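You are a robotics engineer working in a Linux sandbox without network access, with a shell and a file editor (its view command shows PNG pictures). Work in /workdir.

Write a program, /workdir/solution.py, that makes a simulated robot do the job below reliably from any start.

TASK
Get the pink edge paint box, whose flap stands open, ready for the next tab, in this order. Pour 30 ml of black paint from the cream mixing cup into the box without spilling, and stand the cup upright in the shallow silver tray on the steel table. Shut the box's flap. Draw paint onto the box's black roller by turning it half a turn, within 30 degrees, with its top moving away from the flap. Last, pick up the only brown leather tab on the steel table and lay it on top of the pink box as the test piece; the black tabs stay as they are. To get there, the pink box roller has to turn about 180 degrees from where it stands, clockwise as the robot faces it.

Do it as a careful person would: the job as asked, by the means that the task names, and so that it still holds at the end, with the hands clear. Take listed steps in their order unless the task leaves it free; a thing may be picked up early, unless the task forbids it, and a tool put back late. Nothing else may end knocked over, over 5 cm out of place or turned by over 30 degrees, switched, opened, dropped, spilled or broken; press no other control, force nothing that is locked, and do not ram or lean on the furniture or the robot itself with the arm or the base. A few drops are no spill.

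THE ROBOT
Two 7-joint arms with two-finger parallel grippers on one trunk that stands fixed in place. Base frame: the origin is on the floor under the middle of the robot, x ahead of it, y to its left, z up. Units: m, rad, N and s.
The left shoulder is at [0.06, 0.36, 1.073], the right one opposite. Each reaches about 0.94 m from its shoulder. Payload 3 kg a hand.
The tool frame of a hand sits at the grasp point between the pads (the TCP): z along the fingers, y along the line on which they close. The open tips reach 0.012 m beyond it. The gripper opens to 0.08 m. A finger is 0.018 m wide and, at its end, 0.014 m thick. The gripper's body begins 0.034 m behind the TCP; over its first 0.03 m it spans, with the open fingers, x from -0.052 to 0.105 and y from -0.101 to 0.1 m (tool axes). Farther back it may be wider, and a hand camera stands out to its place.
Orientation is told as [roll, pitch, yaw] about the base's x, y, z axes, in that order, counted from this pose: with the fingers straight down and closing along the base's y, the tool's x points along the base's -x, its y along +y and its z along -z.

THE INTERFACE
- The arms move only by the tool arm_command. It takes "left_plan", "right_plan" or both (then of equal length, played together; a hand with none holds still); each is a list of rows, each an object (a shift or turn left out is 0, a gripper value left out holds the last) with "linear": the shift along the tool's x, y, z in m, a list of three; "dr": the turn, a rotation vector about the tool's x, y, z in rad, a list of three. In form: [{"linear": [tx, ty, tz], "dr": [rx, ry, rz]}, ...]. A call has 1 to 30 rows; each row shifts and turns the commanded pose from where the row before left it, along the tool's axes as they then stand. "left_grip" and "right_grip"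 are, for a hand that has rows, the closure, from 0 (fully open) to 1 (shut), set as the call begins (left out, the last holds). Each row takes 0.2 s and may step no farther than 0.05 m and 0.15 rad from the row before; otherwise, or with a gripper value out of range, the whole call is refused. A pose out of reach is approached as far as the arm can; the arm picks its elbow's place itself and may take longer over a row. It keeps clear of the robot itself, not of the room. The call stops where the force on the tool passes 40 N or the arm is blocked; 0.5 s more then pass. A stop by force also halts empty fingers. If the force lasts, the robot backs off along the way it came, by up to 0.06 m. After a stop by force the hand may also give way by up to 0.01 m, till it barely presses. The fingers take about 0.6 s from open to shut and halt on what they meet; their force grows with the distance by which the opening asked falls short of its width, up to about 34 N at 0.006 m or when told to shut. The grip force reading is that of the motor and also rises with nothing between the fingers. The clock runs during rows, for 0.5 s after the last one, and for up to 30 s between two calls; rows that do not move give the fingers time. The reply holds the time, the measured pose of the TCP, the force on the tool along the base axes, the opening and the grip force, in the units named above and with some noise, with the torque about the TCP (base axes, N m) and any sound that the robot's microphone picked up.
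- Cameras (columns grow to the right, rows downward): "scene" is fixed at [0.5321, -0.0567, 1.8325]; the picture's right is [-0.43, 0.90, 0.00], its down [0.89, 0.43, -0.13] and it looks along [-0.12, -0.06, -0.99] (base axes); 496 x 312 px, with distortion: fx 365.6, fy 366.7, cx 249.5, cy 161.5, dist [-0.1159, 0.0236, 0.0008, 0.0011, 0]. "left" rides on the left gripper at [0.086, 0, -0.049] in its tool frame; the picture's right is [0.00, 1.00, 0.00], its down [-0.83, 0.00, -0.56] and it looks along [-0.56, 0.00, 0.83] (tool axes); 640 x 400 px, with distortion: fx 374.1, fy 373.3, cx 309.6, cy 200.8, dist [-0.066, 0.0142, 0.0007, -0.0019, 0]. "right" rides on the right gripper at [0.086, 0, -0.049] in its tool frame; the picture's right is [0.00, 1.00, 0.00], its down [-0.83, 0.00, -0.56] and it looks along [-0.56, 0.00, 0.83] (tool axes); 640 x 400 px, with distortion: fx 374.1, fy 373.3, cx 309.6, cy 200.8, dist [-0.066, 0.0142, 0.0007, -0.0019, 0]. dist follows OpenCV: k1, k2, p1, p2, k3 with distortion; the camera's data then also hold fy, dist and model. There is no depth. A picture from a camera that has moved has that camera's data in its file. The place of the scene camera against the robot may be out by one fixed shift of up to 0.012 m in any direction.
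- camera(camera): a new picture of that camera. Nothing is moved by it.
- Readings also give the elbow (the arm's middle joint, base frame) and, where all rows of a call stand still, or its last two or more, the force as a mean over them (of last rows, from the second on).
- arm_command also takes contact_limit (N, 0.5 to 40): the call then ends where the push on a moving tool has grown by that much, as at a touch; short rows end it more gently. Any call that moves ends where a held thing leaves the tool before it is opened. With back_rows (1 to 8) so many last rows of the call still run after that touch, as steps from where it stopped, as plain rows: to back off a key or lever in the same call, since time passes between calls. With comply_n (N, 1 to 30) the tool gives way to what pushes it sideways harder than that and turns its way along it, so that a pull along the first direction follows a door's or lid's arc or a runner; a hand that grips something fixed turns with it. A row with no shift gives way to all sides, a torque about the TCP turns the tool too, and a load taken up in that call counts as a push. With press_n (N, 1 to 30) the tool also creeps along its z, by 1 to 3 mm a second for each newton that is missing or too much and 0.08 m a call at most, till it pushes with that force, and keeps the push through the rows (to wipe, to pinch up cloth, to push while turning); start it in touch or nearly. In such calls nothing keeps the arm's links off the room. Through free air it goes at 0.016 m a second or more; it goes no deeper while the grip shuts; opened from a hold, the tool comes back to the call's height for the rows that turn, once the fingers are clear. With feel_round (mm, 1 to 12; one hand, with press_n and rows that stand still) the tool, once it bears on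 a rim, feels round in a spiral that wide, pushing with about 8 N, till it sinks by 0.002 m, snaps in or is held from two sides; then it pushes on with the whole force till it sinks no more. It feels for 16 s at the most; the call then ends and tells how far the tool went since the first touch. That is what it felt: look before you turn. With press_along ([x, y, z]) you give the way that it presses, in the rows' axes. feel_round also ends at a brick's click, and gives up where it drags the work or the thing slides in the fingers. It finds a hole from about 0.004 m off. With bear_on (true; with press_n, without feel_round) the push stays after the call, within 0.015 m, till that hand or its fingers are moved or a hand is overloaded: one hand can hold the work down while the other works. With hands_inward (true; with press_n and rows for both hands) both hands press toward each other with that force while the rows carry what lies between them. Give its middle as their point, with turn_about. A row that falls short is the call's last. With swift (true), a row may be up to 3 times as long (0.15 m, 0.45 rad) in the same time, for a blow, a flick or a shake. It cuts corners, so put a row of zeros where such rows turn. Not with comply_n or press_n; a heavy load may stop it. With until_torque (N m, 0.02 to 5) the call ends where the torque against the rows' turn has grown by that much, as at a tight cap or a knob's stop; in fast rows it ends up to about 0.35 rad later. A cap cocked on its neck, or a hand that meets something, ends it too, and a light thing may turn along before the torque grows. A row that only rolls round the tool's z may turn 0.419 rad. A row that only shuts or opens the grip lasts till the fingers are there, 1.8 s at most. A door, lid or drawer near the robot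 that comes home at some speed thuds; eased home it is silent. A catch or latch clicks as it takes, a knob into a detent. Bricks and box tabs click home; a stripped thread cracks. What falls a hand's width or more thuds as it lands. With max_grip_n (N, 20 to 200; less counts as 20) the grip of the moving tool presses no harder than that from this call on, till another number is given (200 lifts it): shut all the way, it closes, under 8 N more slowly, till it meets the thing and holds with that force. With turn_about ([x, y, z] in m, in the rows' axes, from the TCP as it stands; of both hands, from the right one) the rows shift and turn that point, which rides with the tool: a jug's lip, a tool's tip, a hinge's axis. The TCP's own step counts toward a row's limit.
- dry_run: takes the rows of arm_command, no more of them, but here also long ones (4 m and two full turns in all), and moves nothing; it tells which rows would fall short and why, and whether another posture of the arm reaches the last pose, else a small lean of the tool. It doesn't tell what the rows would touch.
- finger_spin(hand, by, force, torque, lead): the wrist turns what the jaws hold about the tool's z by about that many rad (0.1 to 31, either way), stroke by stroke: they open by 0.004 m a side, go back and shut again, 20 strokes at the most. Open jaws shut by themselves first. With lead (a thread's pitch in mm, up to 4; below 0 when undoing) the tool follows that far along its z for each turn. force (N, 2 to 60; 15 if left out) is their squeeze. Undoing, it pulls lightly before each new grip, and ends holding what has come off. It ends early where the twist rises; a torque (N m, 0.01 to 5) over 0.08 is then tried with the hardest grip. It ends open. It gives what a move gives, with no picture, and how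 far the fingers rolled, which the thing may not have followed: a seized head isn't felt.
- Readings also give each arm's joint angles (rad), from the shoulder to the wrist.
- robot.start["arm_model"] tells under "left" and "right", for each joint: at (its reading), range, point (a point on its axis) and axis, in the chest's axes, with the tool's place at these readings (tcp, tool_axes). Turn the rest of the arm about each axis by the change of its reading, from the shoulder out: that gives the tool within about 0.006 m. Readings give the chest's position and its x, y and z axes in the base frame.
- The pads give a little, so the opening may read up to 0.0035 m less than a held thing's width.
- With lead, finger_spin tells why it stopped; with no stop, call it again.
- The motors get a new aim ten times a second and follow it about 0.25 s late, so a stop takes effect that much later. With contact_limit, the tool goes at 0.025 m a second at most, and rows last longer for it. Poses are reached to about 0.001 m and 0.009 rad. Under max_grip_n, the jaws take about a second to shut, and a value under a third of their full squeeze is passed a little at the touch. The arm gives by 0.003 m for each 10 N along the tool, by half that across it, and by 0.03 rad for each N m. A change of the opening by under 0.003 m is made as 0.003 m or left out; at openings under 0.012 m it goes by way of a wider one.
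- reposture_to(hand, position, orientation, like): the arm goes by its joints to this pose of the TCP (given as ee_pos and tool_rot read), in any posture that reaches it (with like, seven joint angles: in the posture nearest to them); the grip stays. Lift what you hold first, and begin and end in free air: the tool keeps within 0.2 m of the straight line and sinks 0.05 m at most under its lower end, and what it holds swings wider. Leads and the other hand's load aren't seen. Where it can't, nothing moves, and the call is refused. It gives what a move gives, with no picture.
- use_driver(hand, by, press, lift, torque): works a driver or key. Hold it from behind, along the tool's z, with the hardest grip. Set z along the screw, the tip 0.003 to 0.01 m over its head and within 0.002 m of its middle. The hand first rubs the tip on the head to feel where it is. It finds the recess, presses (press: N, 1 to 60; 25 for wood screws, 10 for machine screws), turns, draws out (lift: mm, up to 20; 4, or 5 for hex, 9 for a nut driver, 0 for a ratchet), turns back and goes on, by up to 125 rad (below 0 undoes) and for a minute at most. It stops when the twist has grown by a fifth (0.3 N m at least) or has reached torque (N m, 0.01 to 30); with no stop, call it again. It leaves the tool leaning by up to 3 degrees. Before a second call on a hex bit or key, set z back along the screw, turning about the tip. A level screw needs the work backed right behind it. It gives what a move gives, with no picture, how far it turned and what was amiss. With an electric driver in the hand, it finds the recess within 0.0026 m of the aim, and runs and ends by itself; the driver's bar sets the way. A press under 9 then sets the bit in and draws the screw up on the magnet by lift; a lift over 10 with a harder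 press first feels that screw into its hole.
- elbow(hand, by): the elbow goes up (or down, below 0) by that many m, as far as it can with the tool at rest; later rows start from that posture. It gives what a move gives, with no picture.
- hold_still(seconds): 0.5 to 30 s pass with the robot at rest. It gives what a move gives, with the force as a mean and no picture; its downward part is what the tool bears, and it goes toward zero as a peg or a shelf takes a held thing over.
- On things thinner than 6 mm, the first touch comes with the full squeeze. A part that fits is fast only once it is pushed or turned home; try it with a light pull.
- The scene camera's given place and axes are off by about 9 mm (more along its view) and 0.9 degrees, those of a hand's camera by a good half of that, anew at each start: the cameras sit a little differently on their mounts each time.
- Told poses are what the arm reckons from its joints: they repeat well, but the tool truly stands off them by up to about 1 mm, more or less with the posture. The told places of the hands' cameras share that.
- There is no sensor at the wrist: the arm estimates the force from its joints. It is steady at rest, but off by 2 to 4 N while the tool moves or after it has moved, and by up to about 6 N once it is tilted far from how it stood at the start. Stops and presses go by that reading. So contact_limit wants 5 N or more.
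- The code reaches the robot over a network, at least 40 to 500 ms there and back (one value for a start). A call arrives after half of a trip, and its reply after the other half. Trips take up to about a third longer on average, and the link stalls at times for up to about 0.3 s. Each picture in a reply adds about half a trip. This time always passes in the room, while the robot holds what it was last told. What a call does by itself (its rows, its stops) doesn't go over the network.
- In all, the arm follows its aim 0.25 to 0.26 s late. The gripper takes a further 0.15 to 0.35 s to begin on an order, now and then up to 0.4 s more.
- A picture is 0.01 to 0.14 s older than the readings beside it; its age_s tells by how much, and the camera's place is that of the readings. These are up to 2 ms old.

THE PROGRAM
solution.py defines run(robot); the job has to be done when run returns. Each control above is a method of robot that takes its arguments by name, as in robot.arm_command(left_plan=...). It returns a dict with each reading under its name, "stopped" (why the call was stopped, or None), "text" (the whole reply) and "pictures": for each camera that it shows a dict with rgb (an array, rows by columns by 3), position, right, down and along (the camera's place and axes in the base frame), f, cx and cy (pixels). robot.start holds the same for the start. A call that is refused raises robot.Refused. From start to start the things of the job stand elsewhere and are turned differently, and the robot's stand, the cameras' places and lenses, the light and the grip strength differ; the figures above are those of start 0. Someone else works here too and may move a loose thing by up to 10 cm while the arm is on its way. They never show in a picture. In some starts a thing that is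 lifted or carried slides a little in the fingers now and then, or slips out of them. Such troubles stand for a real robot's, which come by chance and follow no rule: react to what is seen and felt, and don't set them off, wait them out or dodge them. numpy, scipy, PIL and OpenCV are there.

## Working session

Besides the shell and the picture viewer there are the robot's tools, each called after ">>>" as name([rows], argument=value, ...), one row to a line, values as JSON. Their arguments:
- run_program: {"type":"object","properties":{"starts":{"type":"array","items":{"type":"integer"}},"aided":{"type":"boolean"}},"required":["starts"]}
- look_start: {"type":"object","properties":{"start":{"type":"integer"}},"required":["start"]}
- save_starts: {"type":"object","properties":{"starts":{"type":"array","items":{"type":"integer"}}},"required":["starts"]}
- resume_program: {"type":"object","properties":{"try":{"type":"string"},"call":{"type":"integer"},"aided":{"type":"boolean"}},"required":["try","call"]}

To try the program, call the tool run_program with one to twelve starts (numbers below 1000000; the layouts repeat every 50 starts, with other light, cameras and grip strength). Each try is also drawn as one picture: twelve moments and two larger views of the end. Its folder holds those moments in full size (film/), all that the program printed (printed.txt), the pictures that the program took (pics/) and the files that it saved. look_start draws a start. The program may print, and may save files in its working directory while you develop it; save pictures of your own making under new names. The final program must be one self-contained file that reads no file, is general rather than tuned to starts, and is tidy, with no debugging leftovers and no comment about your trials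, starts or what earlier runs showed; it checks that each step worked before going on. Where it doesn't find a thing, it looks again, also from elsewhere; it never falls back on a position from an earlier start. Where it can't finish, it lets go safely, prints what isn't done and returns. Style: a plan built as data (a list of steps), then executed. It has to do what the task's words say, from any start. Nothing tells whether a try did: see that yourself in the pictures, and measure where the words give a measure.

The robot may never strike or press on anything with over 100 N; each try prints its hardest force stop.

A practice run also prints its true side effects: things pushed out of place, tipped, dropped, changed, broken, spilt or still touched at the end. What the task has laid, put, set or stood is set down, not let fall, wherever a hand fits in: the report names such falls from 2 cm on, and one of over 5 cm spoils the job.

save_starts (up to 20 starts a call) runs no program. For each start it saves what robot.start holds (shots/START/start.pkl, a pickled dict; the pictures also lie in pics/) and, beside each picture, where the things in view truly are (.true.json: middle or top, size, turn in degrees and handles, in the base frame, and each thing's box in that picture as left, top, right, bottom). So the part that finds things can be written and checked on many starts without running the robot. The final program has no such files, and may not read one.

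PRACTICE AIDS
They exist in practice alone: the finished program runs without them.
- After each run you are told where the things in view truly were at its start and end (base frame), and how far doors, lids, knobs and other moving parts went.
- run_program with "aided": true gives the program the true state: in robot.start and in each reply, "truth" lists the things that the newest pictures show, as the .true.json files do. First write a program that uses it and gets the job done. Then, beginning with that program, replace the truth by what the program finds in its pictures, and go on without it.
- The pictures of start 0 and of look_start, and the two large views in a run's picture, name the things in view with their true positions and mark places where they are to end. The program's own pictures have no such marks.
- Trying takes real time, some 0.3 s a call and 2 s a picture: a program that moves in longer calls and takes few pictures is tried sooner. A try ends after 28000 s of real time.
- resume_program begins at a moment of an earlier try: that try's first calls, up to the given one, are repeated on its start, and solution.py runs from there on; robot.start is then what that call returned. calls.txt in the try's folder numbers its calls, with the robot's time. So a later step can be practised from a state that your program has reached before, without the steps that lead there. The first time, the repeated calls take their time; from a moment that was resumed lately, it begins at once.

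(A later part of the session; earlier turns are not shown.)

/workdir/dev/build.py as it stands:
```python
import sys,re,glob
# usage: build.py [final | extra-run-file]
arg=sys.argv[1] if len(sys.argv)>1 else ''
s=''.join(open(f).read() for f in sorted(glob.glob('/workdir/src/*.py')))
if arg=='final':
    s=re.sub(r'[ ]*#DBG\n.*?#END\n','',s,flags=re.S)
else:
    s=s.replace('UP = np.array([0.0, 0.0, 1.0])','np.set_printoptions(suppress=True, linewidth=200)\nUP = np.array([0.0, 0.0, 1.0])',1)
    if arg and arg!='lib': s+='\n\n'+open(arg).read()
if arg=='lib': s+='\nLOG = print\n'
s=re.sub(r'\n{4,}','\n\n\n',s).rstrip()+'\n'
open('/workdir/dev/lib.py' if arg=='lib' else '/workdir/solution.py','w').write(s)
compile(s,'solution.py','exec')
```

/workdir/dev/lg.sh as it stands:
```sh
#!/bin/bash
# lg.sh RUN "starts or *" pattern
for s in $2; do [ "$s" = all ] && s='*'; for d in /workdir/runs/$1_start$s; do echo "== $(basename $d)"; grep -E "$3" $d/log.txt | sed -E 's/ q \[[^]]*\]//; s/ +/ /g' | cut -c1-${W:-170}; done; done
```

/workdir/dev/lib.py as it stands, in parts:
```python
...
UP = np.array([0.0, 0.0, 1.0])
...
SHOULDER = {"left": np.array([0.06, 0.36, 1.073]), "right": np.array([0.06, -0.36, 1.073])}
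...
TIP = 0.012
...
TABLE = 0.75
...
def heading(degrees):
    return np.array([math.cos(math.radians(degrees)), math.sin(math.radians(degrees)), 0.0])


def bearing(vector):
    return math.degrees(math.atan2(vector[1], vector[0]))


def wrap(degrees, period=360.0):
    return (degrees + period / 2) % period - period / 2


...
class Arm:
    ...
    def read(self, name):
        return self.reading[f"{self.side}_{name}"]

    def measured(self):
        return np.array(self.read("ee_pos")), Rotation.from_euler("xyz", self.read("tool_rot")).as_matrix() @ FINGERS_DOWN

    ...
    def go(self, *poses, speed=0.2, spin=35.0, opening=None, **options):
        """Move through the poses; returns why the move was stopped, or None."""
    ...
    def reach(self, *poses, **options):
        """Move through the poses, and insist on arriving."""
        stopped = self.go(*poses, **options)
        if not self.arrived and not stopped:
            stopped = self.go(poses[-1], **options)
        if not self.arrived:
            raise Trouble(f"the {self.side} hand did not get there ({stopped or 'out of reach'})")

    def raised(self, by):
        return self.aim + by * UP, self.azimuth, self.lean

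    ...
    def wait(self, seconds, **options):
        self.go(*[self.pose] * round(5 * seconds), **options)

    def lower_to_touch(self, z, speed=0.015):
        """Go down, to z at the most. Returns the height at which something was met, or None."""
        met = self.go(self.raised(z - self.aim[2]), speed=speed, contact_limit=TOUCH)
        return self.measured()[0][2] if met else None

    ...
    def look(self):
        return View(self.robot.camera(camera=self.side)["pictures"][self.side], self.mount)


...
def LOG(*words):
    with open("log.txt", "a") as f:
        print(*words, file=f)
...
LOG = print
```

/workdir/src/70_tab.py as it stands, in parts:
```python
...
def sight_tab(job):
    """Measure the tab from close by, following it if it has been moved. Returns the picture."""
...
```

>>> run_program(starts=[18,16,14,6,3,24,34,39], aided=true)

```text
start 18: the program ran to its end; ended at 250 s after 141 calls; force stops 0; side effects: none; picture: runs/033_start18/film.png
truly, at the start (base frame, m): mixing cup middle [0.552, -0.252, 0.795], turned 5.0 degrees; edge paint box middle [0.26, -0.194, 0.788], turned -95.0 degrees; drying tray middle [0.835, -0.236, 0.758], turned 163.0 degrees; pink paint box flap middle [0.26, -0.195, 0.838], turned to 115.0 degrees (shut 0.0, open 115.0); pink box roller middle [0.258, -0.224, 0.794], turned to 0.0 degrees (shut 0.0, open 360.0); leather tab middle [0.279, 0.332, 0.751], turned 95.0 degrees; leather tab middle [0.527, -0.015, 0.762], turned 18.0 degrees; leather tab middle [0.539, -0.011, 0.761], turned 20.0 degrees; leather tab middle [0.541, -0.027, 0.759], turned -39.0 degrees; leather tab middle [0.561, -0.031, 0.762], turned -12.0 degrees; leather tab middle [0.552, -0.004, 0.76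], turned -21.0 degrees; leather tab middle [0.539, 0.019, 0.759], turned -7.0 degrees; leather tab middle [0.511, 0.001, 0.757], turned -78.0 degrees; leather tab middle [0.547, -0.015, 0.757], turned 45.0 degrees; leather tab middle [0.518, -0.039, 0.757], turned 41.0 degrees; leather tab middle [0.514, -0.033, 0.755], turned -33.0 degrees
truly, at the end (base frame, m): mixing cup middle [0.806, -0.241, 0.797], turned 15.0 degrees; edge paint box middle [0.262, -0.193, 0.788], turned -95.0 degrees; drying tray middle [0.835, -0.236, 0.758], turned 163.0 degrees; pink paint box flap middle [0.266, -0.152, 0.807], turned to -0.0 degrees (shut 0.0, open 115.0); pink box roller middle [0.259, -0.223, 0.794], turned to 180.7 degrees (shut 0.0, open 360.0); leather tab middle [0.265, -0.158, 0.809], turned -5.0 degrees; wiping rag middle [0.336, 0.143, 0.76], its own corners [[0.257, 0.187, 0.759], [0.262, 0.091, 0.762], [0.41, 0.07, 0.757], [0.402, 0.163, 0.76]], 39% lying open; leather tab middle [0.539, 0.077, 0.758], turned -51.0 degrees
truly, parts that move: pink paint box flap turns from 0 (shut) to 115 (open) degrees: 115 at the start, -0 to 115 on the way, -0 at the end; pink box roller turns from 0 (shut) to 360 (open) degrees: 0 at the start, 0 to 182.4 on the way, 180.7 at the end
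Poured 30.8 ml.
Turned the roller by 174 degrees.
Done.

start 16: the program ran to its end; ended at 276 s after 165 calls; force stops 0; side effects: none; picture: runs/033_start16/film.png
truly, at the start (base frame, m): mixing cup middle [0.606, -0.215, 0.795], turned 45.0 degrees; edge paint box middle [0.41, -0.144, 0.788], turned -95.0 degrees; drying tray middle [0.92, -0.16, 0.758], turned 123.0 degrees; pink paint box flap middle [0.41, -0.145, 0.838], turned to 115.0 degrees (shut 0.0, open 115.0); pink box roller middle [0.408, -0.174, 0.794], turned to 0.0 degrees (shut 0.0, open 360.0); leather tab middle [0.596, 0.24, 0.751], turned 160.0 degrees; leather tab middle [0.396, 0.064, 0.751], turned -66.0 degrees; leather tab middle [0.42, 0.053, 0.751], turned -68.0 degrees; leather tab middle [0.374, 0.057, 0.751], turned -88.0 degrees; leather tab middle [0.471, -0.025, 0.76], turned -30.0 degrees; leather tab middle [0.491, 0.006, 0.758], turned 54.0 degrees; leather tab middle [0.39, -0.018, 0.751], turned -58.0 degrees; leather tab middle [0.512, 0.008, 0.761], turned -64.0 degrees; leather tab middle [0.476, -0.002, 0.754], turned 37.0 degrees; leather tab middle [0.497, 0.064, 0.753], turned -79.0 degrees; leather tab middle [0.489, 0.078, 0.751], turned -40.0 degrees
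truly, at the end (base frame, m): mixing cup middle [0.897, -0.147, 0.797], turned 54.0 degrees; edge paint box middle [0.41, -0.144, 0.788], turned -95.0 degrees; drying tray middle [0.92, -0.16, 0.758], turned 123.0 degrees; pink paint box flap middle [0.414, -0.102, 0.807], turned to -0.0 degrees (shut 0.0, open 115.0); pink box roller middle [0.408, -0.174, 0.794], turned to 182.3 degrees (shut 0.0, open 360.0); leather tab middle [0.414, -0.108, 0.809], turned -4.0 degrees; wiping rag middle [0.486, 0.193, 0.76], its own corners [[0.407, 0.237, 0.759], [0.412, 0.141, 0.762], [0.56, 0.121, 0.757], [0.553, 0.213, 0.76]], 40% lying open; leather tab middle [0.549, 0.125, 0.751], turned -45.0 degrees; leather tab middle [0.489, 0.078, 0.751], turned -40.0 degrees; leather tab middle [0.569, 0.092, 0.758], turned 1.0 degrees
truly, parts that move: pink paint box flap turns from 0 (shut) to 115 (open) degrees: 115 at the start, -0 to 115 on the way, -0 at the end; pink box roller turns from 0 (shut) to 360 (open) degrees: 0 at the start, 0 to 183.2 on the way, 182.3 at the end
Poured 29.2 ml.
Turned the roller by 178 degrees.
Done.

start 14: the program ran to its end; ended at 512 s after 240 calls; force stops 0; side effects: none; picture: runs/033_start14/film.png
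truly, at the start (base frame, m): mixing cup middle [0.59, -0.18, 0.795], turned -90.0 degrees; edge paint box middle [0.41, -0.144, 0.788], turned -95.0 degrees; drying tray middle [0.75, -0.195, 0.758], turned 0.0 degrees; pink paint box flap middle [0.41, -0.145, 0.838], turned to 115.0 degrees (shut 0.0, open 115.0); pink box roller middle [0.408, -0.174, 0.794], turned to 0.0 degrees (shut 0.0, open 360.0); leather tab middle [0.375, 0.105, 0.751], turned 131.0 degrees; leather tab middle [0.569, 0.092, 0.758], turned 1.0 degrees; leather tab middle [0.566, 0.082, 0.756], turned -33.0 degrees; leather tab middle [0.559, 0.073, 0.757], turned 5.0 degrees; leather tab middle [0.595, 0.08, 0.758], turned -39.0 degrees; leather tab middle [0.549, 0.126, 0.751], turned -45.0 degrees; leather tab middle [0.532, 0.08, 0.754], turned 33.0 degrees; leather tab middle [0.558, 0.051, 0.758], turned -36.0 degrees; leather tab middle [0.576, 0.096, 0.753], turned 3.0 degrees; leather tab middle [0.564, 0.055, 0.757], turned 11.0 degrees; wiping rag middle [0.486, 0.193, 0.76], its own corners [[0.407, 0.237, 0.759], [0.412, 0.141, 0.762], [0.56, 0.12, 0.757], [0.552, 0.213, 0.76]], 39% lying open
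truly, at the end (base frame, m): mixing cup middle [0.728, -0.212, 0.797], turned -79.0 degrees; edge paint box middle [0.41, -0.144, 0.788], turned -94.0 degrees; drying tray middle [0.75, -0.195, 0.758], turned 0.0 degrees; pink paint box flap middle [0.413, -0.102, 0.807], turned to -0.0 degrees (shut 0.0, open 115.0); pink box roller middle [0.408, -0.174, 0.794], turned to 178.6 degrees (shut 0.0, open 360.0); leather tab middle [0.414, -0.107, 0.809], turned -164.0 degrees; wiping rag middle [0.486, 0.193, 0.76], its own corners [[0.407, 0.237, 0.759], [0.412, 0.141, 0.762], [0.56, 0.12, 0.757], [0.552, 0.213, 0.76]], 39% lying open; leather tab middle [0.549, 0.126, 0.751], turned -45.0 degrees; leather tab middle [0.489, 0.077, 0.751], turned -40.0 degrees; leather tab middle [0.569, 0.092, 0.758], turned 1.0 degrees
truly, parts that move: pink paint box flap turns from 0 (shut) to 115 (open) degrees: 115 at the start, -0 to 115 on the way, -0 at the end; pink box roller turns from 0 (shut) to 360 (open) degrees: 0 at the start, 0 to 179.4 on the way, 178.6 at the end
Poured 28.7 ml.
Turned the roller by 175 degrees.
Trying to lay the brown tab on the box: the fingers find no room round the tab.
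Trying to lay the brown tab on the box: the fingers find no room round the tab.
Trying to lay the brown tab on the box: the fingers find no room round the tab.
Done.

start 6: the program ran to its end; ended at 350 s after 185 calls; force stops 0; side effects: none; picture: runs/033_start6/film.png
truly, at the start (base frame, m): mixing cup middle [0.44, -0.13, 0.795], turned -90.0 degrees; edge paint box middle [0.26, -0.094, 0.788], turned -95.0 degrees; drying tray middle [0.81, -0.133, 0.758], turned 2.0 degrees; pink paint box flap middle [0.26, -0.095, 0.838], turned to 115.0 degrees (shut 0.0, open 115.0); pink box roller middle [0.258, -0.124, 0.794], turned to 0.0 degrees (shut 0.0, open 360.0); leather tab middle [0.278, 0.14, 0.751], turned 106.0 degrees; leather tab middle [0.501, 0.022, 0.759], turned -5.0 degrees; leather tab middle [0.449, 0.031, 0.76], turned 13.0 degrees; leather tab middle [0.527, 0.085, 0.762], turned 18.0 degrees; leather tab middle [0.471, 0.044, 0.757], turned 57.0 degrees; leather tab middle [0.515, 0.023, 0.759], turned -22.0 degrees; leather tab middle [0.518, 0.061, 0.757], turned 41.0 degrees; leather tab middle [0.447, 0.059, 0.757], turned -40.0 degrees; leather tab middle [0.528, 0.039, 0.758], turned -19.0 degrees; leather tab middle [0.459, 0.051, 0.755], turned -27.0 degrees; leather tab middle [0.479, 0.082, 0.755], turned 1.0 degrees
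truly, at the end (base frame, m): mixing cup middle [0.789, -0.147, 0.797], turned -79.0 degrees; edge paint box middle [0.261, -0.094, 0.788], turned -95.0 degrees; drying tray middle [0.81, -0.133, 0.758], turned 2.0 degrees; pink paint box flap middle [0.264, -0.053, 0.807], turned to -0.0 degrees (shut 0.0, open 115.0); pink box roller middle [0.258, -0.124, 0.794], turned to 175.5 degrees (shut 0.0, open 360.0); leather tab middle [0.265, -0.057, 0.809], turned 175.0 degrees; wiping rag middle [0.334, 0.24, 0.76], its own corners [[0.256, 0.287, 0.759], [0.259, 0.185, 0.758], [0.408, 0.166, 0.758], [0.403, 0.259, 0.759]], 41% lying open; leather tab middle [0.539, 0.177, 0.758], turned -51.0 degrees; leather tab middle [0.4, 0.173, 0.751], turned -41.0 degrees; leather tab middle [0.522, 0.163, 0.756], turned -4.0 degrees; leather tab middle [0.554, 0.187, 0.752], turned -19.0 degrees; leather tab middle [0.419, 0.142, 0.758], turned 1.0 degrees; leather tab middle [0.472, 0.14, 0.758], turned -68.0 degrees; leather tab middle [0.494, 0.148, 0.754], turned 14.0 degrees; leather tab middle [0.461, 0.14, 0.756], turned 33.0 degrees; leather tab middle [0.566, 0.174, 0.756], turned -36.0 degrees
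truly, parts that move: pink paint box flap turns from 0 (shut) to 115 (open) degrees: 115 at the start, -0 to 115 on the way, -0 at the end; pink box roller turns from 0 (shut) to 360 (open) degrees: 0 at the start, -0.1 to 176.3 on the way, 175.5 at the end
Poured 30.1 ml.
Turned the roller by 176 degrees.
Trying to lay the brown tab on the box: the fingers find no room round the tab.
Trying to lay the brown tab on the box: the fingers find no room round the tab.
Done.

start 3: the program ran to its end; ended at 249 s after 149 calls; force stops 0; side effects: none; picture: runs/033_start3/film.png
truly, at the start (base frame, m): mixing cup middle [0.719, -0.224, 0.795], turned -3.0 degrees; edge paint box middle [0.36, -0.194, 0.788], turned -95.0 degrees; drying tray middle [0.892, -0.215, 0.758], turned 80.0 degrees; pink paint box flap middle [0.36, -0.195, 0.838], turned to 115.0 degrees (shut 0.0, open 115.0); pink box roller middle [0.358, -0.224, 0.794], turned to 0.0 degrees (shut 0.0, open 360.0); leather tab middle [0.627, -0.015, 0.762], turned 18.0 degrees; leather tab middle [0.639, -0.011, 0.761], turned 20.0 degrees; leather tab middle [0.639, 0.019, 0.759], turned -7.0 degrees; leather tab middle [0.611, 0.001, 0.757], turned -78.0 degrees; leather tab middle [0.598, 0.026, 0.756], turned 18.0 degrees; leather tab middle [0.652, -0.004, 0.76], turned -21.0 degrees; leather tab middle [0.641, -0.027, 0.759], turned -39.0 degrees; leather tab middle [0.572, 0.04, 0.758], turned -68.0 degrees; leather tab middle [0.584, 0.014, 0.755], turned -13.0 degrees; leather tab middle [0.661, -0.031, 0.762], turned -12.0 degrees; leather tab middle [0.561, 0.01, 0.757], turned 51.0 degrees
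truly, at the end (base frame, m): mixing cup middle [0.872, -0.234, 0.797], turned 2.0 degrees; edge paint box middle [0.362, -0.194, 0.788], turned -95.0 degrees; drying tray middle [0.892, -0.215, 0.758], turned 80.0 degrees; pink paint box flap middle [0.365, -0.152, 0.807], turned to -0.0 degrees (shut 0.0, open 115.0); pink box roller middle [0.359, -0.224, 0.794], turned to 182.9 degrees (shut 0.0, open 360.0); leather tab middle [0.364, -0.159, 0.809], turned 175.0 degrees; wiping rag middle [0.436, 0.143, 0.76], its own corners [[0.357, 0.187, 0.759], [0.362, 0.091, 0.762], [0.51, 0.07, 0.757], [0.502, 0.163, 0.76]], 39% lying open
truly, parts that move: pink paint box flap turns from 0 (shut) to 115 (open) degrees: 115 at the start, -0 to 115 on the way, -0 at the end; pink box roller turns from 0 (shut) to 360 (open) degrees: 0 at the start, 0 to 183.5 on the way, 182.9 at the end
Poured 29.8 ml.
Turned the roller by 173 degrees.
Done.

start 24: the program ran to its end; ended at 241 s after 143 calls; force stops 0; side effects: none; picture: runs/033_start24/film.png
truly, at the start (base frame, m): mixing cup middle [0.783, -0.19, 0.795], turned -60.0 degrees; edge paint box middle [0.46, -0.144, 0.788], turned -95.0 degrees; drying tray middle [0.932, -0.143, 0.758], turned -89.0 degrees; pink paint box flap middle [0.46, -0.145, 0.838], turned to 115.0 degrees (shut 0.0, open 115.0); pink box roller middle [0.458, -0.174, 0.794], turned to 0.0 degrees (shut 0.0, open 360.0); leather tab middle [0.619, 0.092, 0.758], turned 1.0 degrees; leather tab middle [0.645, 0.08, 0.758], turned -39.0 degrees; leather tab middle [0.672, 0.09, 0.758], turned -68.0 degrees; leather tab middle [0.616, 0.082, 0.756], turned -33.0 degrees; leather tab middle [0.661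, 0.09, 0.756], turned 33.0 degrees; leather tab middle [0.599, 0.126, 0.751], turned -45.0 degrees; leather tab middle [0.626, 0.097, 0.753], turned 3.0 degrees; leather tab middle [0.609, 0.073, 0.757], turned 5.0 degrees; leather tab middle [0.662, 0.094, 0.752], turned 7.0 degrees; leather tab middle [0.616, 0.076, 0.754], turned 3.0 degrees; leather tab middle [0.694, 0.098, 0.754], turned 14.0 degrees
truly, at the end (base frame, m): mixing cup middle [0.922, -0.163, 0.797], turned -51.0 degrees; edge paint box middle [0.461, -0.144, 0.788], turned -95.0 degrees; drying tray middle [0.932, -0.143, 0.758], turned -89.0 degrees; pink paint box flap middle [0.464, -0.102, 0.807], turned to -0.0 degrees (shut 0.0, open 115.0); pink box roller middle [0.458, -0.174, 0.794], turned to 180.2 degrees (shut 0.0, open 360.0); leather tab middle [0.464, -0.11, 0.809], turned -5.0 degrees; wiping rag middle [0.536, 0.193, 0.76], its own corners [[0.457, 0.237, 0.759], [0.462, 0.141, 0.762], [0.61, 0.12, 0.757], [0.602, 0.213, 0.76]], 39% lying open; leather tab middle [0.599, 0.126, 0.751], turned -45.0 degrees
truly, parts that move: pink paint box flap turns from 0 (shut) to 115 (open) degrees: 115 at the start, -0 to 115 on the way, -0 at the end; pink box roller turns from 0 (shut) to 360 (open) degrees: 0 at the start, 0 to 180.6 on the way, 180.2 at the end
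Poured 29.5 ml.
Turned the roller by 177 degrees.
Done.

start 34: the program ran to its end; ended at 217 s after 121 calls; force stops 0; side effects: none; picture: runs/033_start34/film.png
truly, at the start (base frame, m): mixing cup middle [0.609, -0.253, 0.795], turned -85.0 degrees; edge paint box middle [0.46, -0.194, 0.788], turned -95.0 degrees; drying tray middle [0.8, -0.245, 0.758], turned 0.0 degrees; pink paint box flap middle [0.46, -0.195, 0.838], turned to 115.0 degrees (shut 0.0, open 115.0); pink box roller middle [0.458, -0.224, 0.794], turned to 0.0 degrees (shut 0.0, open 360.0); leather tab middle [0.577, 0.29, 0.751], turned 159.0 degrees; wiping rag middle [0.536, 0.143, 0.76], its own corners [[0.457, 0.187, 0.759], [0.462, 0.091, 0.762], [0.61, 0.07, 0.757], [0.602, 0.163, 0.76]], 39% lying open; leather tab middle [0.619, 0.042, 0.758], turned 1.0 degrees; leather tab middle [0.672, 0.04, 0.758], turned -68.0 degrees; leather tab middle [0.599, 0.076, 0.751], turned -45.0 degrees; leather tab middle [0.645, 0.03, 0.758], turned -39.0 degrees; leather tab middle [0.661, 0.04, 0.756], turned 33.0 degrees; leather tab middle [0.739, 0.077, 0.758], turned -51.0 degrees; leather tab middle [0.626, 0.047, 0.753], turned 3.0 degrees; leather tab middle [0.722, 0.063, 0.756], turned -4.0 degrees; leather tab middle [0.616, 0.032, 0.756], turned -33.0 degrees
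truly, at the end (base frame, m): mixing cup middle [0.773, -0.258, 0.797], turned -76.0 degrees; edge paint box middle [0.461, -0.194, 0.788], turned -95.0 degrees; drying tray middle [0.8, -0.245, 0.758], turned 0.0 degrees; pink paint box flap middle [0.465, -0.152, 0.807], turned to -0.0 degrees (shut 0.0, open 115.0); pink box roller middle [0.459, -0.224, 0.794], turned to 177.4 degrees (shut 0.0, open 360.0); leather tab middle [0.465, -0.158, 0.809], turned 173.0 degrees; wiping rag middle [0.536, 0.143, 0.76], its own corners [[0.457, 0.187, 0.759], [0.462, 0.091, 0.762], [0.61, 0.07, 0.757], [0.602, 0.163, 0.76]], 39% lying open
truly, parts that move: pink paint box flap turns from 0 (shut) to 115 (open) degrees: 115 at the start, -0 to 115 on the way, -0 at the end; pink box roller turns from 0 (shut) to 360 (open) degrees: 0 at the start, 0 to 177.9 on the way, 177.4 at the end
Poured 28.5 ml.
Turned the roller by 177 degrees.
Done.

start 39: the program ran to its end; ended at 401 s after 215 calls; force stops 1, the hardest at 40 N; side effects: none; picture: runs/033_start39/film.png
truly, at the start (base frame, m): mixing cup middle [0.527, -0.151, 0.795], turned -33.0 degrees; edge paint box middle [0.36, -0.094, 0.788], turned -95.0 degrees; drying tray middle [0.7, -0.145, 0.758], turned 0.0 degrees; pink paint box flap middle [0.36, -0.095, 0.838], turned to 115.0 degrees (shut 0.0, open 115.0); pink box roller middle [0.358, -0.124, 0.794], turned to 0.0 degrees (shut 0.0, open 360.0); leather tab middle [0.325, 0.377, 0.751], turned 84.0 degrees; leather tab middle [0.572, 0.14, 0.758], turned -68.0 degrees; leather tab middle [0.598, 0.126, 0.756], turned 18.0 degrees; leather tab middle [0.627, 0.085, 0.762], turned 18.0 degrees; leather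 tab middle [0.639, 0.119, 0.759], turned -7.0 degrees; leather tab middle [0.642, 0.151, 0.759], turned 30.0 degrees; leather tab middle [0.611, 0.101, 0.757], turned -78.0 degrees; leather tab middle [0.594, 0.148, 0.754], turned 14.0 degrees; leather tab middle [0.584, 0.114, 0.755], turned -13.0 degrees; leather tab middle [0.622, 0.163, 0.756], turned -4.0 degrees; leather tab middle [0.639, 0.089, 0.761], turned 20.0 degrees
truly, at the end (base frame, m): mixing cup middle [0.678, -0.161, 0.797], turned -24.0 degrees; edge paint box middle [0.361, -0.094, 0.788], turned -95.0 degrees; drying tray middle [0.7, -0.145, 0.758], turned 0.0 degrees; pink paint box flap middle [0.364, -0.052, 0.807], turned to -0.0 degrees (shut 0.0, open 115.0); pink box roller middle [0.359, -0.124, 0.794], turned to 179.7 degrees (shut 0.0, open 360.0); leather tab middle [0.364, -0.059, 0.809], turned -5.0 degrees; wiping rag middle [0.436, 0.243, 0.76], its own corners [[0.357, 0.287, 0.759], [0.362, 0.191, 0.762], [0.51, 0.17, 0.757], [0.502, 0.263, 0.76]], 39% lying open; leather tab middle [0.499, 0.176, 0.751], turned -45.0 degrees; leather tab middle [0.519, 0.142, 0.758], turned 1.0 degrees; leather tab middle [0.482, 0.13, 0.754], turned 33.0 degrees; leather tab middle [0.516, 0.132, 0.756], turned -33.0 degrees; leather tab middle [0.439, 0.128, 0.751], turned -40.0 degrees; leather tab middle [0.47, 0.125, 0.752], turned 75.0 degrees; leather tab middle [0.509, 0.123, 0.757], turned 5.0 degrees; leather tab middle [0.545, 0.13, 0.758], turned -39.0 degrees; leather tab middle [0.561, 0.14, 0.756], turned 33.0 degrees
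truly, parts that move: pink paint box flap turns from 0 (shut) to 115 (open) degrees: 115 at the start, -0 to 115 on the way, -0 at the end; pink box roller turns from 0 (shut) to 360 (open) degrees: 0 at the start, 0 to 180 on the way, 179.7 at the end
Poured 31.7 ml.
Turned the roller by 173 degrees.
Done.
```

```bash
cd /workdir && W=135 dev/lg.sh 033 "14 6 39 18 16" "STEP lay|^  tab |^  pinch|^  free|^  laid|^  carried|UNW|MISS None|40 N"
```

```text
== 033_start14
STEP lay the brown tab on the box
 tab [0.3754 0.1052 0.752 ] 131 TRUE err [0.4 0.2 1. ] yaw 131.0 tilt 0
 free blocked 41 at 0.7520
 free? [0.3752 0.105 0.7508] TRUE err [ 0.2 0. -0.2] yaw 131.0 tilt 0
 pinch aside 0.0 MISSED opening 0.0234 TRUE err [-4.2 -2.4 12.3] yaw 107.0 tilt 0
 tab [0.3784 0.1049 0.752 ] 107 TRUE err [0.4 0.9 1. ] yaw 107.0 tilt 0
 free blocked 17 at 0.7521
 free? [0.3782 0.1047 0.7509] TRUE err [ 0.2 0.7 -0.1] yaw 107.0 tilt 0
 free blocked 37 at 0.7522
 free blocked -3 at 0.7520
 free blocked 197 at 0.7520
 free blocked 217 at 0.7525
 free blocked 177 at 0.7523
STEP lay the brown tab on the box
 tab [0.3782 0.1046 0.752 ] 107 TRUE err [0.2 0.6 1. ] yaw 107.0 tilt 0
 free blocked 17 at 0.7522
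 free? [0.3778 0.1045 0.7502] TRUE err [-0.2 0.5 -0.8] yaw 107.0 tilt 0
 free blocked 37 at 0.7523
 free blocked -3 at 0.7520
 free blocked 197 at 0.7521
 free blocked 217 at 0.7521
 free blocked 177 at 0.7521
STEP lay the brown tab on the box
 tab [0.3784 0.1045 0.752 ] 107 TRUE err [0.4 0.5 1. ] yaw 107.0 tilt 0
 free blocked 17 at 0.7521
 free? [0.3781 0.1045 0.7509] TRUE err [ 0.1 0.5 -0.1] yaw 107.0 tilt 0
 free blocked 37 at 0.7522
 free blocked -3 at 0.7520
 free blocked 197 at 0.7521
 free blocked 217 at 0.7521
 free blocked 177 at 0.7522
STEP lay the brown tab on the box
 tab [0.3784 0.1046 0.752 ] 107 TRUE err [0.4 0.6 1. ] yaw 107.0 tilt 0
 free blocked 17 at 0.7520
 free? [0.3782 0.1045 0.7511] TRUE err [0.2 0.5 0.1] yaw 107.0 tilt 0
 free blocked 37 at 0.7523
 pinch tips 0.7505 aside 0.0 ends [2.8 3.1] opening 0.0296 TRUE err [-3.5 0.4 -2.7] yaw 108.0 tilt 1
 carried TRUE err [-0.1 -3.9 -2.8] yaw -164.0 tilt 1
 laid TRUE err [-0.1 -0.1 1. ] yaw -164.0 tilt 0
== 033_start6
STEP lay the brown tab on the box
 tab [0.2793 0.1401 0.752 ] 107 TRUE err [1.3 0.1 1. ] yaw 106.0 tilt 0
 free blocked 17 at 0.7519
 free? [0.2792 0.1401 0.7517] TRUE err [1.2 0.1 0.7] yaw 106.0 tilt 0
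 pinch aside 0.0 MISSED opening 0.0253 TRUE err [ 5.8 34.5 10.6] yaw -68.0 tilt 0
 tab [0.3455 0.173 0.752 ] 146 TRUE err [-0.5 -0. -4. ] yaw 142.0 tilt 29
 free blocked 56 at 0.7556
 free blocked 76 at 0.7534
 free blocked 36 at 0.7578
 free blocked 236 at 0.7574
 free blocked 216 at 0.7591
STEP lay the brown tab on the box
 tab [0.3434 0.1652 0.752 ] 166 TRUE err [ 0.4 0.2 -3. ] yaw 167.0 tilt 31
 free blocked 76 at 0.7529
 free blocked 96 at 0.7534
 free blocked 56 at 0.7540
 free blocked 236 at 0.7556
STEP lay the brown tab on the box
 tab [0.3426 0.1625 0.752 ] 173 TRUE err [ 0.6 0.5 -2. ] yaw 173.0 tilt 25
 pinch tips 0.7505 aside 0.0 ends [5. 5.3] opening 0.0303 TRUE err [-0.3 -3.5 -3.2] yaw 173.0 tilt 23
 carried TRUE err [-0.2 -2.6 -3.3] yaw 175.0 tilt 23
 laid TRUE err [0.8 0.6 1. ] yaw 175.0 tilt 0
== 033_start39
STEP lay the brown tab on the box
 tab [0.3243 0.3774 0.752 ] 83 TRUE err [-0.7 0.4 1. ] yaw 84.0 tilt 0
 pinch tips 0.7507 aside 0.0 ends [1.5 2.1] opening 0.0304 TRUE err [ 3. 0. -2.9] yaw 83.0 tilt 1
 pinch tips 0.7507 aside 0.001 ends [ 0.9 13. ] opening 0.0288 TRUE err [ 3.1 -0.1 -8.5] yaw 83.0 tilt 22
 pinch tips 0.7507 aside -0.001 ends [0.1 1.9] opening 0.0304 TRUE err [ 3.5 -0.3 -2.5] yaw 83.0 tilt 4
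 pinch tips 0.7507 aside 0.0 ends [1.5 7.1] opening 0.0301 TRUE err [ 2.4 -0.1 -5.6] yaw 83.0 tilt 10
 tab [0.3246 0.378 0.752 ] 82 TRUE err [-1.4 1. 1. ] yaw 82.0 tilt 0
 pinch tips 0.7504 aside 0.0 ends [2. 2.9] opening 0.0304 TRUE err [ 2.6 -0.1 -3.1] yaw 82.0 tilt 1
 pinch tips 0.7504 aside 0.001 ends [0.8 4.3] opening 0.0302 TRUE err [ 2.7 -1. -3.3] yaw 82.0 tilt 7
 pinch tips 0.7504 aside -0.001 ends [2.6 8.2] opening 0.0301 TRUE err [ 2.5 0.1 -6.3] yaw 82.0 tilt 10
 pinch tips 0.7504 aside 0.0 ends [1.1 5.8] opening 0.0301 TRUE err [ 2.3 0. -4.5] yaw 82.0 tilt 9
 tab [0.3252 0.3791 0.752 ] 82 TRUE err [-0.8 0.1 1. ] yaw 82.0 tilt 0
l t=356.2 [0.3292 0.3787 0.758 ] az 172 ln 0.0 err [-0.4 -0.1 4.4] 0.1 F [1.2, -0.6, -0.7] op 0.0421 MISS stopped in row 8 (left hand):
 pinch tips 0.7505 aside 0.0 ends [2.5 3.1] opening 0.0304 TRUE err [ 2.7 -0.3 -3.7] yaw 82.0 tilt 1
 pinch tips 0.7505 aside 0.001 ends [1.2 4.3] opening 0.0302 TRUE err [ 2.9 -0.4 -3.7] yaw 81.0 tilt 6
 pinch tips 0.7505 aside -0.001 ends [3.7 6.4] opening 0.0304 TRUE err [ 3. -0.6 -5.9] yaw 81.0 tilt 5
 carried TRUE err [-0.3 -1.8 -6.1] yaw -4.0 tilt 5
 laid TRUE err [0. 1. 1.] yaw -5.0 tilt 0
== 033_start18
STEP lay the brown tab on the box
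 tab [0.2788 0.3334 0.752 ] 95 TRUE err [-0.2 1.4 1. ] yaw 95.0 tilt 0
 free pushed TRUE err [-0.6 0.4 1. ] yaw 90.0 tilt 0
 UNWIND
 tab [0.3441 0.3338 0.752 ] 90 TRUE err [0.1 0.8 1. ] yaw 90.0 tilt 0
 pinch tips 0.7505 aside 0.0 ends [4.6 5.5] opening 0.0307 TRUE err [ 3. -0.2 -5.1] yaw 90.0 tilt 3
 carried TRUE err [-0.4 -2.6 -5.1] yaw -5.0 tilt 3
 laid TRUE err [0.3 0.7 1. ] yaw -5.0 tilt 0
== 033_start16
STEP lay the brown tab on the box
 tab [0.5957 0.241 0.752 ] 160 TRUE err [-0.3 1. 1. ] yaw 160.0 tilt 0
 free blocked 70 at 0.7554
 free? [0.5957 0.2409 0.7516] TRUE err [-0.3 0.9 0.6] yaw 160.0 tilt 0
 free blocked 90 at 0.7554
 pinch aside 0.0 MISSED opening 0.0251 TRUE err [-28.1 -32.6 10.6] yaw -47.0 tilt 0
 tab [0.6202 0.2717 0.752 ] 133 TRUE err [-0.8 0.7 1. ] yaw -47.0 tilt 0
 pinch tips 0.7503 aside 0.0 ends [2.3 6.7] opening 0.0301 TRUE err [-3.1 -2.7 -4.7] yaw -47.0 tilt 7
 pinch tips 0.7503 aside 0.001 ends [2.9 9.1] opening 0.0299 TRUE err [-2.7 -1.9 -5.9] yaw -46.0 tilt 11
 pinch tips 0.7503 aside -0.001 ends [5.6 7.1] opening 0.0306 TRUE err [-2.7 -2.1 -6. ] yaw -46.0 tilt 3
 carried TRUE err [ 0.1 -3. -5.7] yaw -4.0 tilt 4
 laid TRUE err [-0.4 0.5 1. ] yaw -4.0 tilt 0
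```

```bash
cd /workdir && for s in 14 6 16; do ls runs/033_start$s/pics | tr '\n' ' ' | cut -c1-900; echo; done; cat dev/mont.py
```

```text
000_left.json 000_left.png 000_right.json 000_right.png 000_scene.json 000_scene.png 002_scene.json 002_scene.png 004_left.json 004_left.png 006_left.json 006_left.png 009_left.json 009_left.png 012_left.json 012_left.png 016_right.json 016_right.png 018_right.json 018_right.png 021_right.json 021_right.png 023_right.json 023_right.png 026_right.json 026_right.png 028_right.json 028_right.png 032_right.json 032_right.png 036_right.json 036_right.png 041_right.json 041_right.png 043_left.json 043_left.png 055_right.json 055_right.png 058_left.json 058_left.png 069_right.json 069_right.png 072_right.json 072_right.png 074_right.json 074_right.png 075_right.json 075_right.png 084_right.json 084_right.png 088_left.json 088_left.png 093_left.json 093_left.png 095_left.json 095_left.png 120_left.json 120_left.png 123_left.json 123_left.png 125_left.json 125_left.png 132_left.json 132_left.png 

000_left.json 000_left.png 000_right.json 000_right.png 000_scene.json 000_scene.png 002_scene.json 002_scene.png 004_left.json 004_left.png 006_left.json 006_left.png 009_left.json 009_left.png 011_left.json 011_left.png 015_right.json 015_right.png 018_right.json 018_right.png 020_right.json 020_right.png 023_right.json 023_right.png 025_right.json 025_right.png 027_right.json 027_right.png 031_right.json 031_right.png 035_right.json 035_right.png 040_right.json 040_right.png 042_left.json 042_left.png 054_right.json 054_right.png 057_left.json 057_left.png 068_right.json 068_right.png 071_right.json 071_right.png 073_right.json 073_right.png 074_right.json 074_right.png 082_right.json 082_right.png 087_left.json 087_left.png 092_left.json 092_left.png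 094_left.json 094_left.png 119_left.json 119_left.png 121_left.json 121_left.png 124_left.json 124_left.png 131_left.json 131_left.png 

000_left.json 000_left.png 000_right.json 000_right.png 000_scene.json 000_scene.png 002_scene.json 002_scene.png 004_left.json 004_left.png 006_left.json 006_left.png 009_left.json 009_left.png 011_left.json 011_left.png 015_right.json 015_right.png 018_right.json 018_right.png 020_right.json 020_right.png 023_right.json 023_right.png 025_right.json 025_right.png 027_right.json 027_right.png 031_right.json 031_right.png 035_right.json 035_right.png 040_right.json 040_right.png 043_left.json 043_left.png 054_right.json 054_right.png 057_left.json 057_left.png 068_right.json 068_right.png 071_left.json 071_left.png 082_right.json 082_right.png 084_right.json 084_right.png 086_right.json 086_right.png 087_right.json 087_right.png 096_right.json 096_right.png 100_left.json 100_left.png 104_left.json 104_left.png 107_left.json 107_left.png 131_left.json 131_left.png 134_left.json 134_left.pn

import sys
from PIL import Image
out=sys.argv[1]; cols=int(sys.argv[2]); sc=float(sys.argv[3]); fs=sys.argv[4:]
ims=[Image.open(f).convert('RGB') for f in fs]
ims=[i.resize((int(i.width*sc),int(i.height*sc)),Image.LANCZOS) for i in ims]
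w=max(i.width for i in ims);h=max(i.height for i in ims)
m=Image.new('RGB',(w*cols,h*((len(ims)+cols-1)//cols)))
for k,i in enumerate(ims): m.paste(i,((k%cols)*w,(k//cols)*h))
m.save(out)
```

```bash
cd /workdir && python dev/mont.py /tmp/m.png 2 1.0 runs/033_start14/pics/125_left.png runs/033_start6/pics/124_left.png runs/033_start16/pics/$(ls runs/033_start16/pics | grep left.png | sed -n '14p') runs/033_start16/pics/$(ls runs/033_start16/pics | grep left.png | sed -n '13p')
```

```text
(no output)
```

View /tmp/m.png

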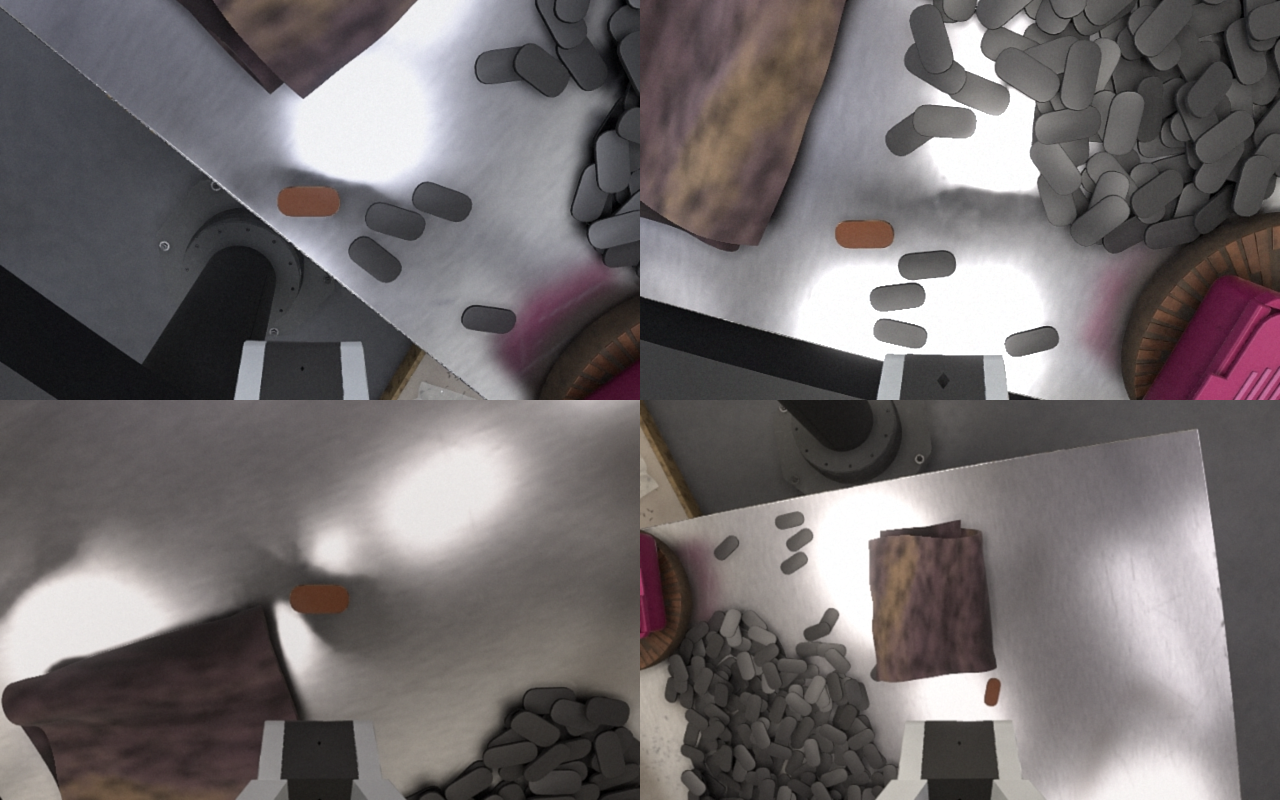

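```bash
cd /workdir && cat dev/x_pinch2.py dev/x_pinch3.py; ls runs | cut -c1-3 | uniq | tr '\n' ' '; grep -l "across\|width" runs/*/log.txt runs/*/printed.txt 2>/dev/null | head
```

```text
def edge(view):
    """height over the fingertips of the tab's two ends, from the top edge of its picture"""
    rgb = view.rgb
    b = brownness(gaussian_filter(rgb, (.7, .7, 0)))
    cx = view.middle[0]; out = []
    for c in (cx - 35, cx + 35):
        col = b[330:, int(c) - 6:int(c) + 6].mean(1)
        hi = col[-4:].mean(); lo = np.median(col[:15])
        i = len(col) - 1
        while i > 0 and col[i] > lo + .35 * (hi - lo): i -= 1
        out.append(330 + i + (lo + .35 * (hi - lo) - col[i]) / (col[min(i + 1, len(col) - 1)] - col[i] + 1e-9))
    return out

def run(robot):
    job = Job(robot); arm = job.left
    survey_left(job)
    tab = look_for_tab(job, [])
    for n in range(3):
        arm.reach(tab_grasp(arm, tab, 0.06), opening=.043, max_grip_n=20)
        seen = brown_tabs(arm.look(), tab.middle, 0.12)
        tab = seen[0] if seen else look_for_tab(job, [tab.middle])
        arm.reach(tab_grasp(arm, tab, 0.06), tab_grasp(arm, tab, 0.003), speed=0.08)
        met = arm.lower_to_touch(TABLE + TIP - 0.004, speed=0.005)
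        arm.go(arm.raised(.0001))
        arm.wait(1, opening=0)
        arm.go(arm.raised(0.008), speed=0.02)
        v = arm.look(); e0 = np.array(edge(v))
        out = f"V{n} {st(job, arm)} {e0.round(1)}"
        p = arm.pose
        moves = {'w': lambda: arm.wait(2), 'slow': lambda: arm.go((p[0] + [0, .04, 0], p[1], 0), p, speed=.04),
                 'spin': lambda: arm.go((p[0], p[1] + 35, 0), p), 'up': lambda: arm.go((p[0] + [0, 0, .04], p[1], 0), p, speed=.15),
                 'x': lambda: arm.go((p[0] + [.05, 0, 0], p[1], 0), p, speed=.15), 'y': lambda: arm.go((p[0] + [0, .05, 0], p[1], 0), p, speed=.15)}
        for k in list(moves) * 2:
            moves[k]()
            if arm.read('opening') < .028: out += f' {k} LOST'; break
            e = np.array(edge(arm.look())); out += f" {k}{(e - e0)[0]:+.1f}{(e - e0)[1]:+.1f}"; e0 = e
        LOG('V', out, st(job, arm))
        arm.go(p); arm.go(arm.raised(-0.007 * ('LOST' not in out)), speed=.02); arm.wait(1.0, opening=.043); arm.go(arm.raised(.02))
        if 'LOST' in out: tab = look_for_tab(job, [tab.middle])
def tt(arm):
    t = [t for t in arm.reading['truth'] if t['name'] == 'leather tab']
    p, ax = arm.measured()
    return min(t, key=lambda t: np.linalg.norm(np.array(t['centre']) - p))

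def run(robot):
    job = Job(robot); arm = job.left
    survey_left(job)
    tab = look_for_tab(job, [])
    arm.reach(tab_grasp(arm, tab, 0.06), opening=.045); arm.look()
    arm.reach(tab_grasp(arm, tab, 0.003), speed=0.08)
    z0 = arm.lower_to_touch(TABLE + TIP - 0.004, speed=0.005)
    arm.go(arm.raised(.0003)); z0 = arm.measured()[0][2]
    res = {v: [] for v in VARIANTS}
    for k in range(N):
        for v in VARIANTS:
            dz, grip, wide, dx, dy, dyaw, roll = v
            t = tt(arm)
            for _ in range(3):
                if abs(t['tilt'] - 90) > 80: break
                arm.go(arm.raised(.012)); q = arm.pose; y = arm.aim_axes[:, 1]
                arm.go((q[0] + .03 * y, *q[1:]), (q[0] - .0 * y, *q[1:]), speed=.05); arm.go(arm.raised(.02)); t = tt(arm)
                arm.go(tab_grasp(arm, Flat(np.array(t['centre']), t['yaw']), 0.02)); t = tt(arm)
            p, az, ln = tab_grasp(arm, Flat(np.array(t['centre']), t['yaw']), 0)
            p = p + hand_axes(az, 0) @ [dx / 1000, dy / 1000, 0]; p[2] = z0 + dz / 1000
            arm.go((p + .001 * UP, az + dyaw, 0.), opening=wide / 1000, max_grip_n=grip)
            arm.go((p, az + dyaw, 0.), (p, az + dyaw, 0.))
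            arm.wait(0.6, opening=0)
            t = tt(arm); tilt = min(t['tilt'], 180 - t['tilt'])
            h = 1000 * (t['centre'][2] - TABLE)
            res[v].append(f"{h:.0f}/{tilt}" if arm.read('opening') > .028 and arm.read('opening') < .033 else f"x{1000 * arm.read('opening'):.0f}:{tilt}")
            arm.wait(0.4, opening=.045)
    for v in VARIANTS: LOG('V', v, ' '.join(res[v]))

N = 12
VARIANTS = [(0, 20, 43, 4, 0, 0, 0), (0, 200, 43, 4, 0, 0, 0), (0, 20, 43, -4, 0, 0, 0), (0, 200, 43, -4, 0, 0, 0), (0, 20, 43, 7, 0, 0, 0), (0, 20, 43, -7, 0, 0, 0),
  (0, 20, 43, 0, 0, 10, 0), (0, 20, 43, 0, 0, 0, 0), (0, 20, 43, 0, 1, 0, 0)]
004 005 006 007 008 009 010 011 012 013 014 015 016 017 018 019 020 021 022 023 024 025 026 027 028 029 030 031 032 033 
```

```bash
cd /workdir && cat > dev/x_wide.py <<'E'
def tt(arm):
    t = [t for t in arm.reading['truth'] if t['name'] == 'leather tab']
    p, ax = arm.measured()
    return min(t, key=lambda t: np.linalg.norm(np.array(t['centre']) - p + TIP * UP))

VARIANTS = [(0.026, 0.0125, 200, 0.0), (0.026, 0.0125, 20, 0.0), (0.026, 0.0, 200, 0.004), (0.022, 0.0125, 200, 0.004)]
def pinches(job):
    arm = job.left
    sight_tab(job)
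    res = {v: [] for v in VARIANTS}
    lost = True
    for k in range(4):
        for v in VARIANTS:
            wide, narrow, grip, ahead = v
            if lost:
                sight_tab(job)
            tab = job.tab
            easy = bearing(tab.middle - SHOULDER["left"]) + 135
            az = easy + wrap(tab.yaw - easy, 180)
            arm.reach((tab.middle - ahead * heading(az) + (TIP + (0.05 if lost else .011)) * UP, az, 0.0), opening=wide)
            arm.go((np.r_[arm.aim[:2], TABLE + TIP + .005], az, 0.0), speed=.06)
            arm.lower_to_touch(TABLE + TIP - 0.004, speed=0.004)
            z = arm.aim[2]
            arm.go(arm.raised(.0001))
            arm.wait(1.2, opening=narrow, max_grip_n=grip)
            arm.go(arm.raised(0.011), speed=0.03)
            arm.look()
            t = tt(arm); tilt = min(t['tilt'], 180 - t['tilt'])
            h = 1000 * (t['centre'][2] - arm.measured()[0][2] + TIP)
            res[v].append(f"op{1000 * arm.read('opening'):.1f}:h{h:.1f}/{tilt}")
            held = h > -5 and tilt < 60
            arm.lower_to_touch(z + 0.0007)
            arm.wait(0.6, opening=wide)
            arm.go(arm.raised(0.011), speed=0.03)
            lost = True
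    for v in VARIANTS: LOG('V', v, ' '.join(res[v]))

PLAN = [PLAN[0], ("pinches", pinches, 1)]
E
python dev/build.py dev/x_wide.py
```

```text
(no output)
```

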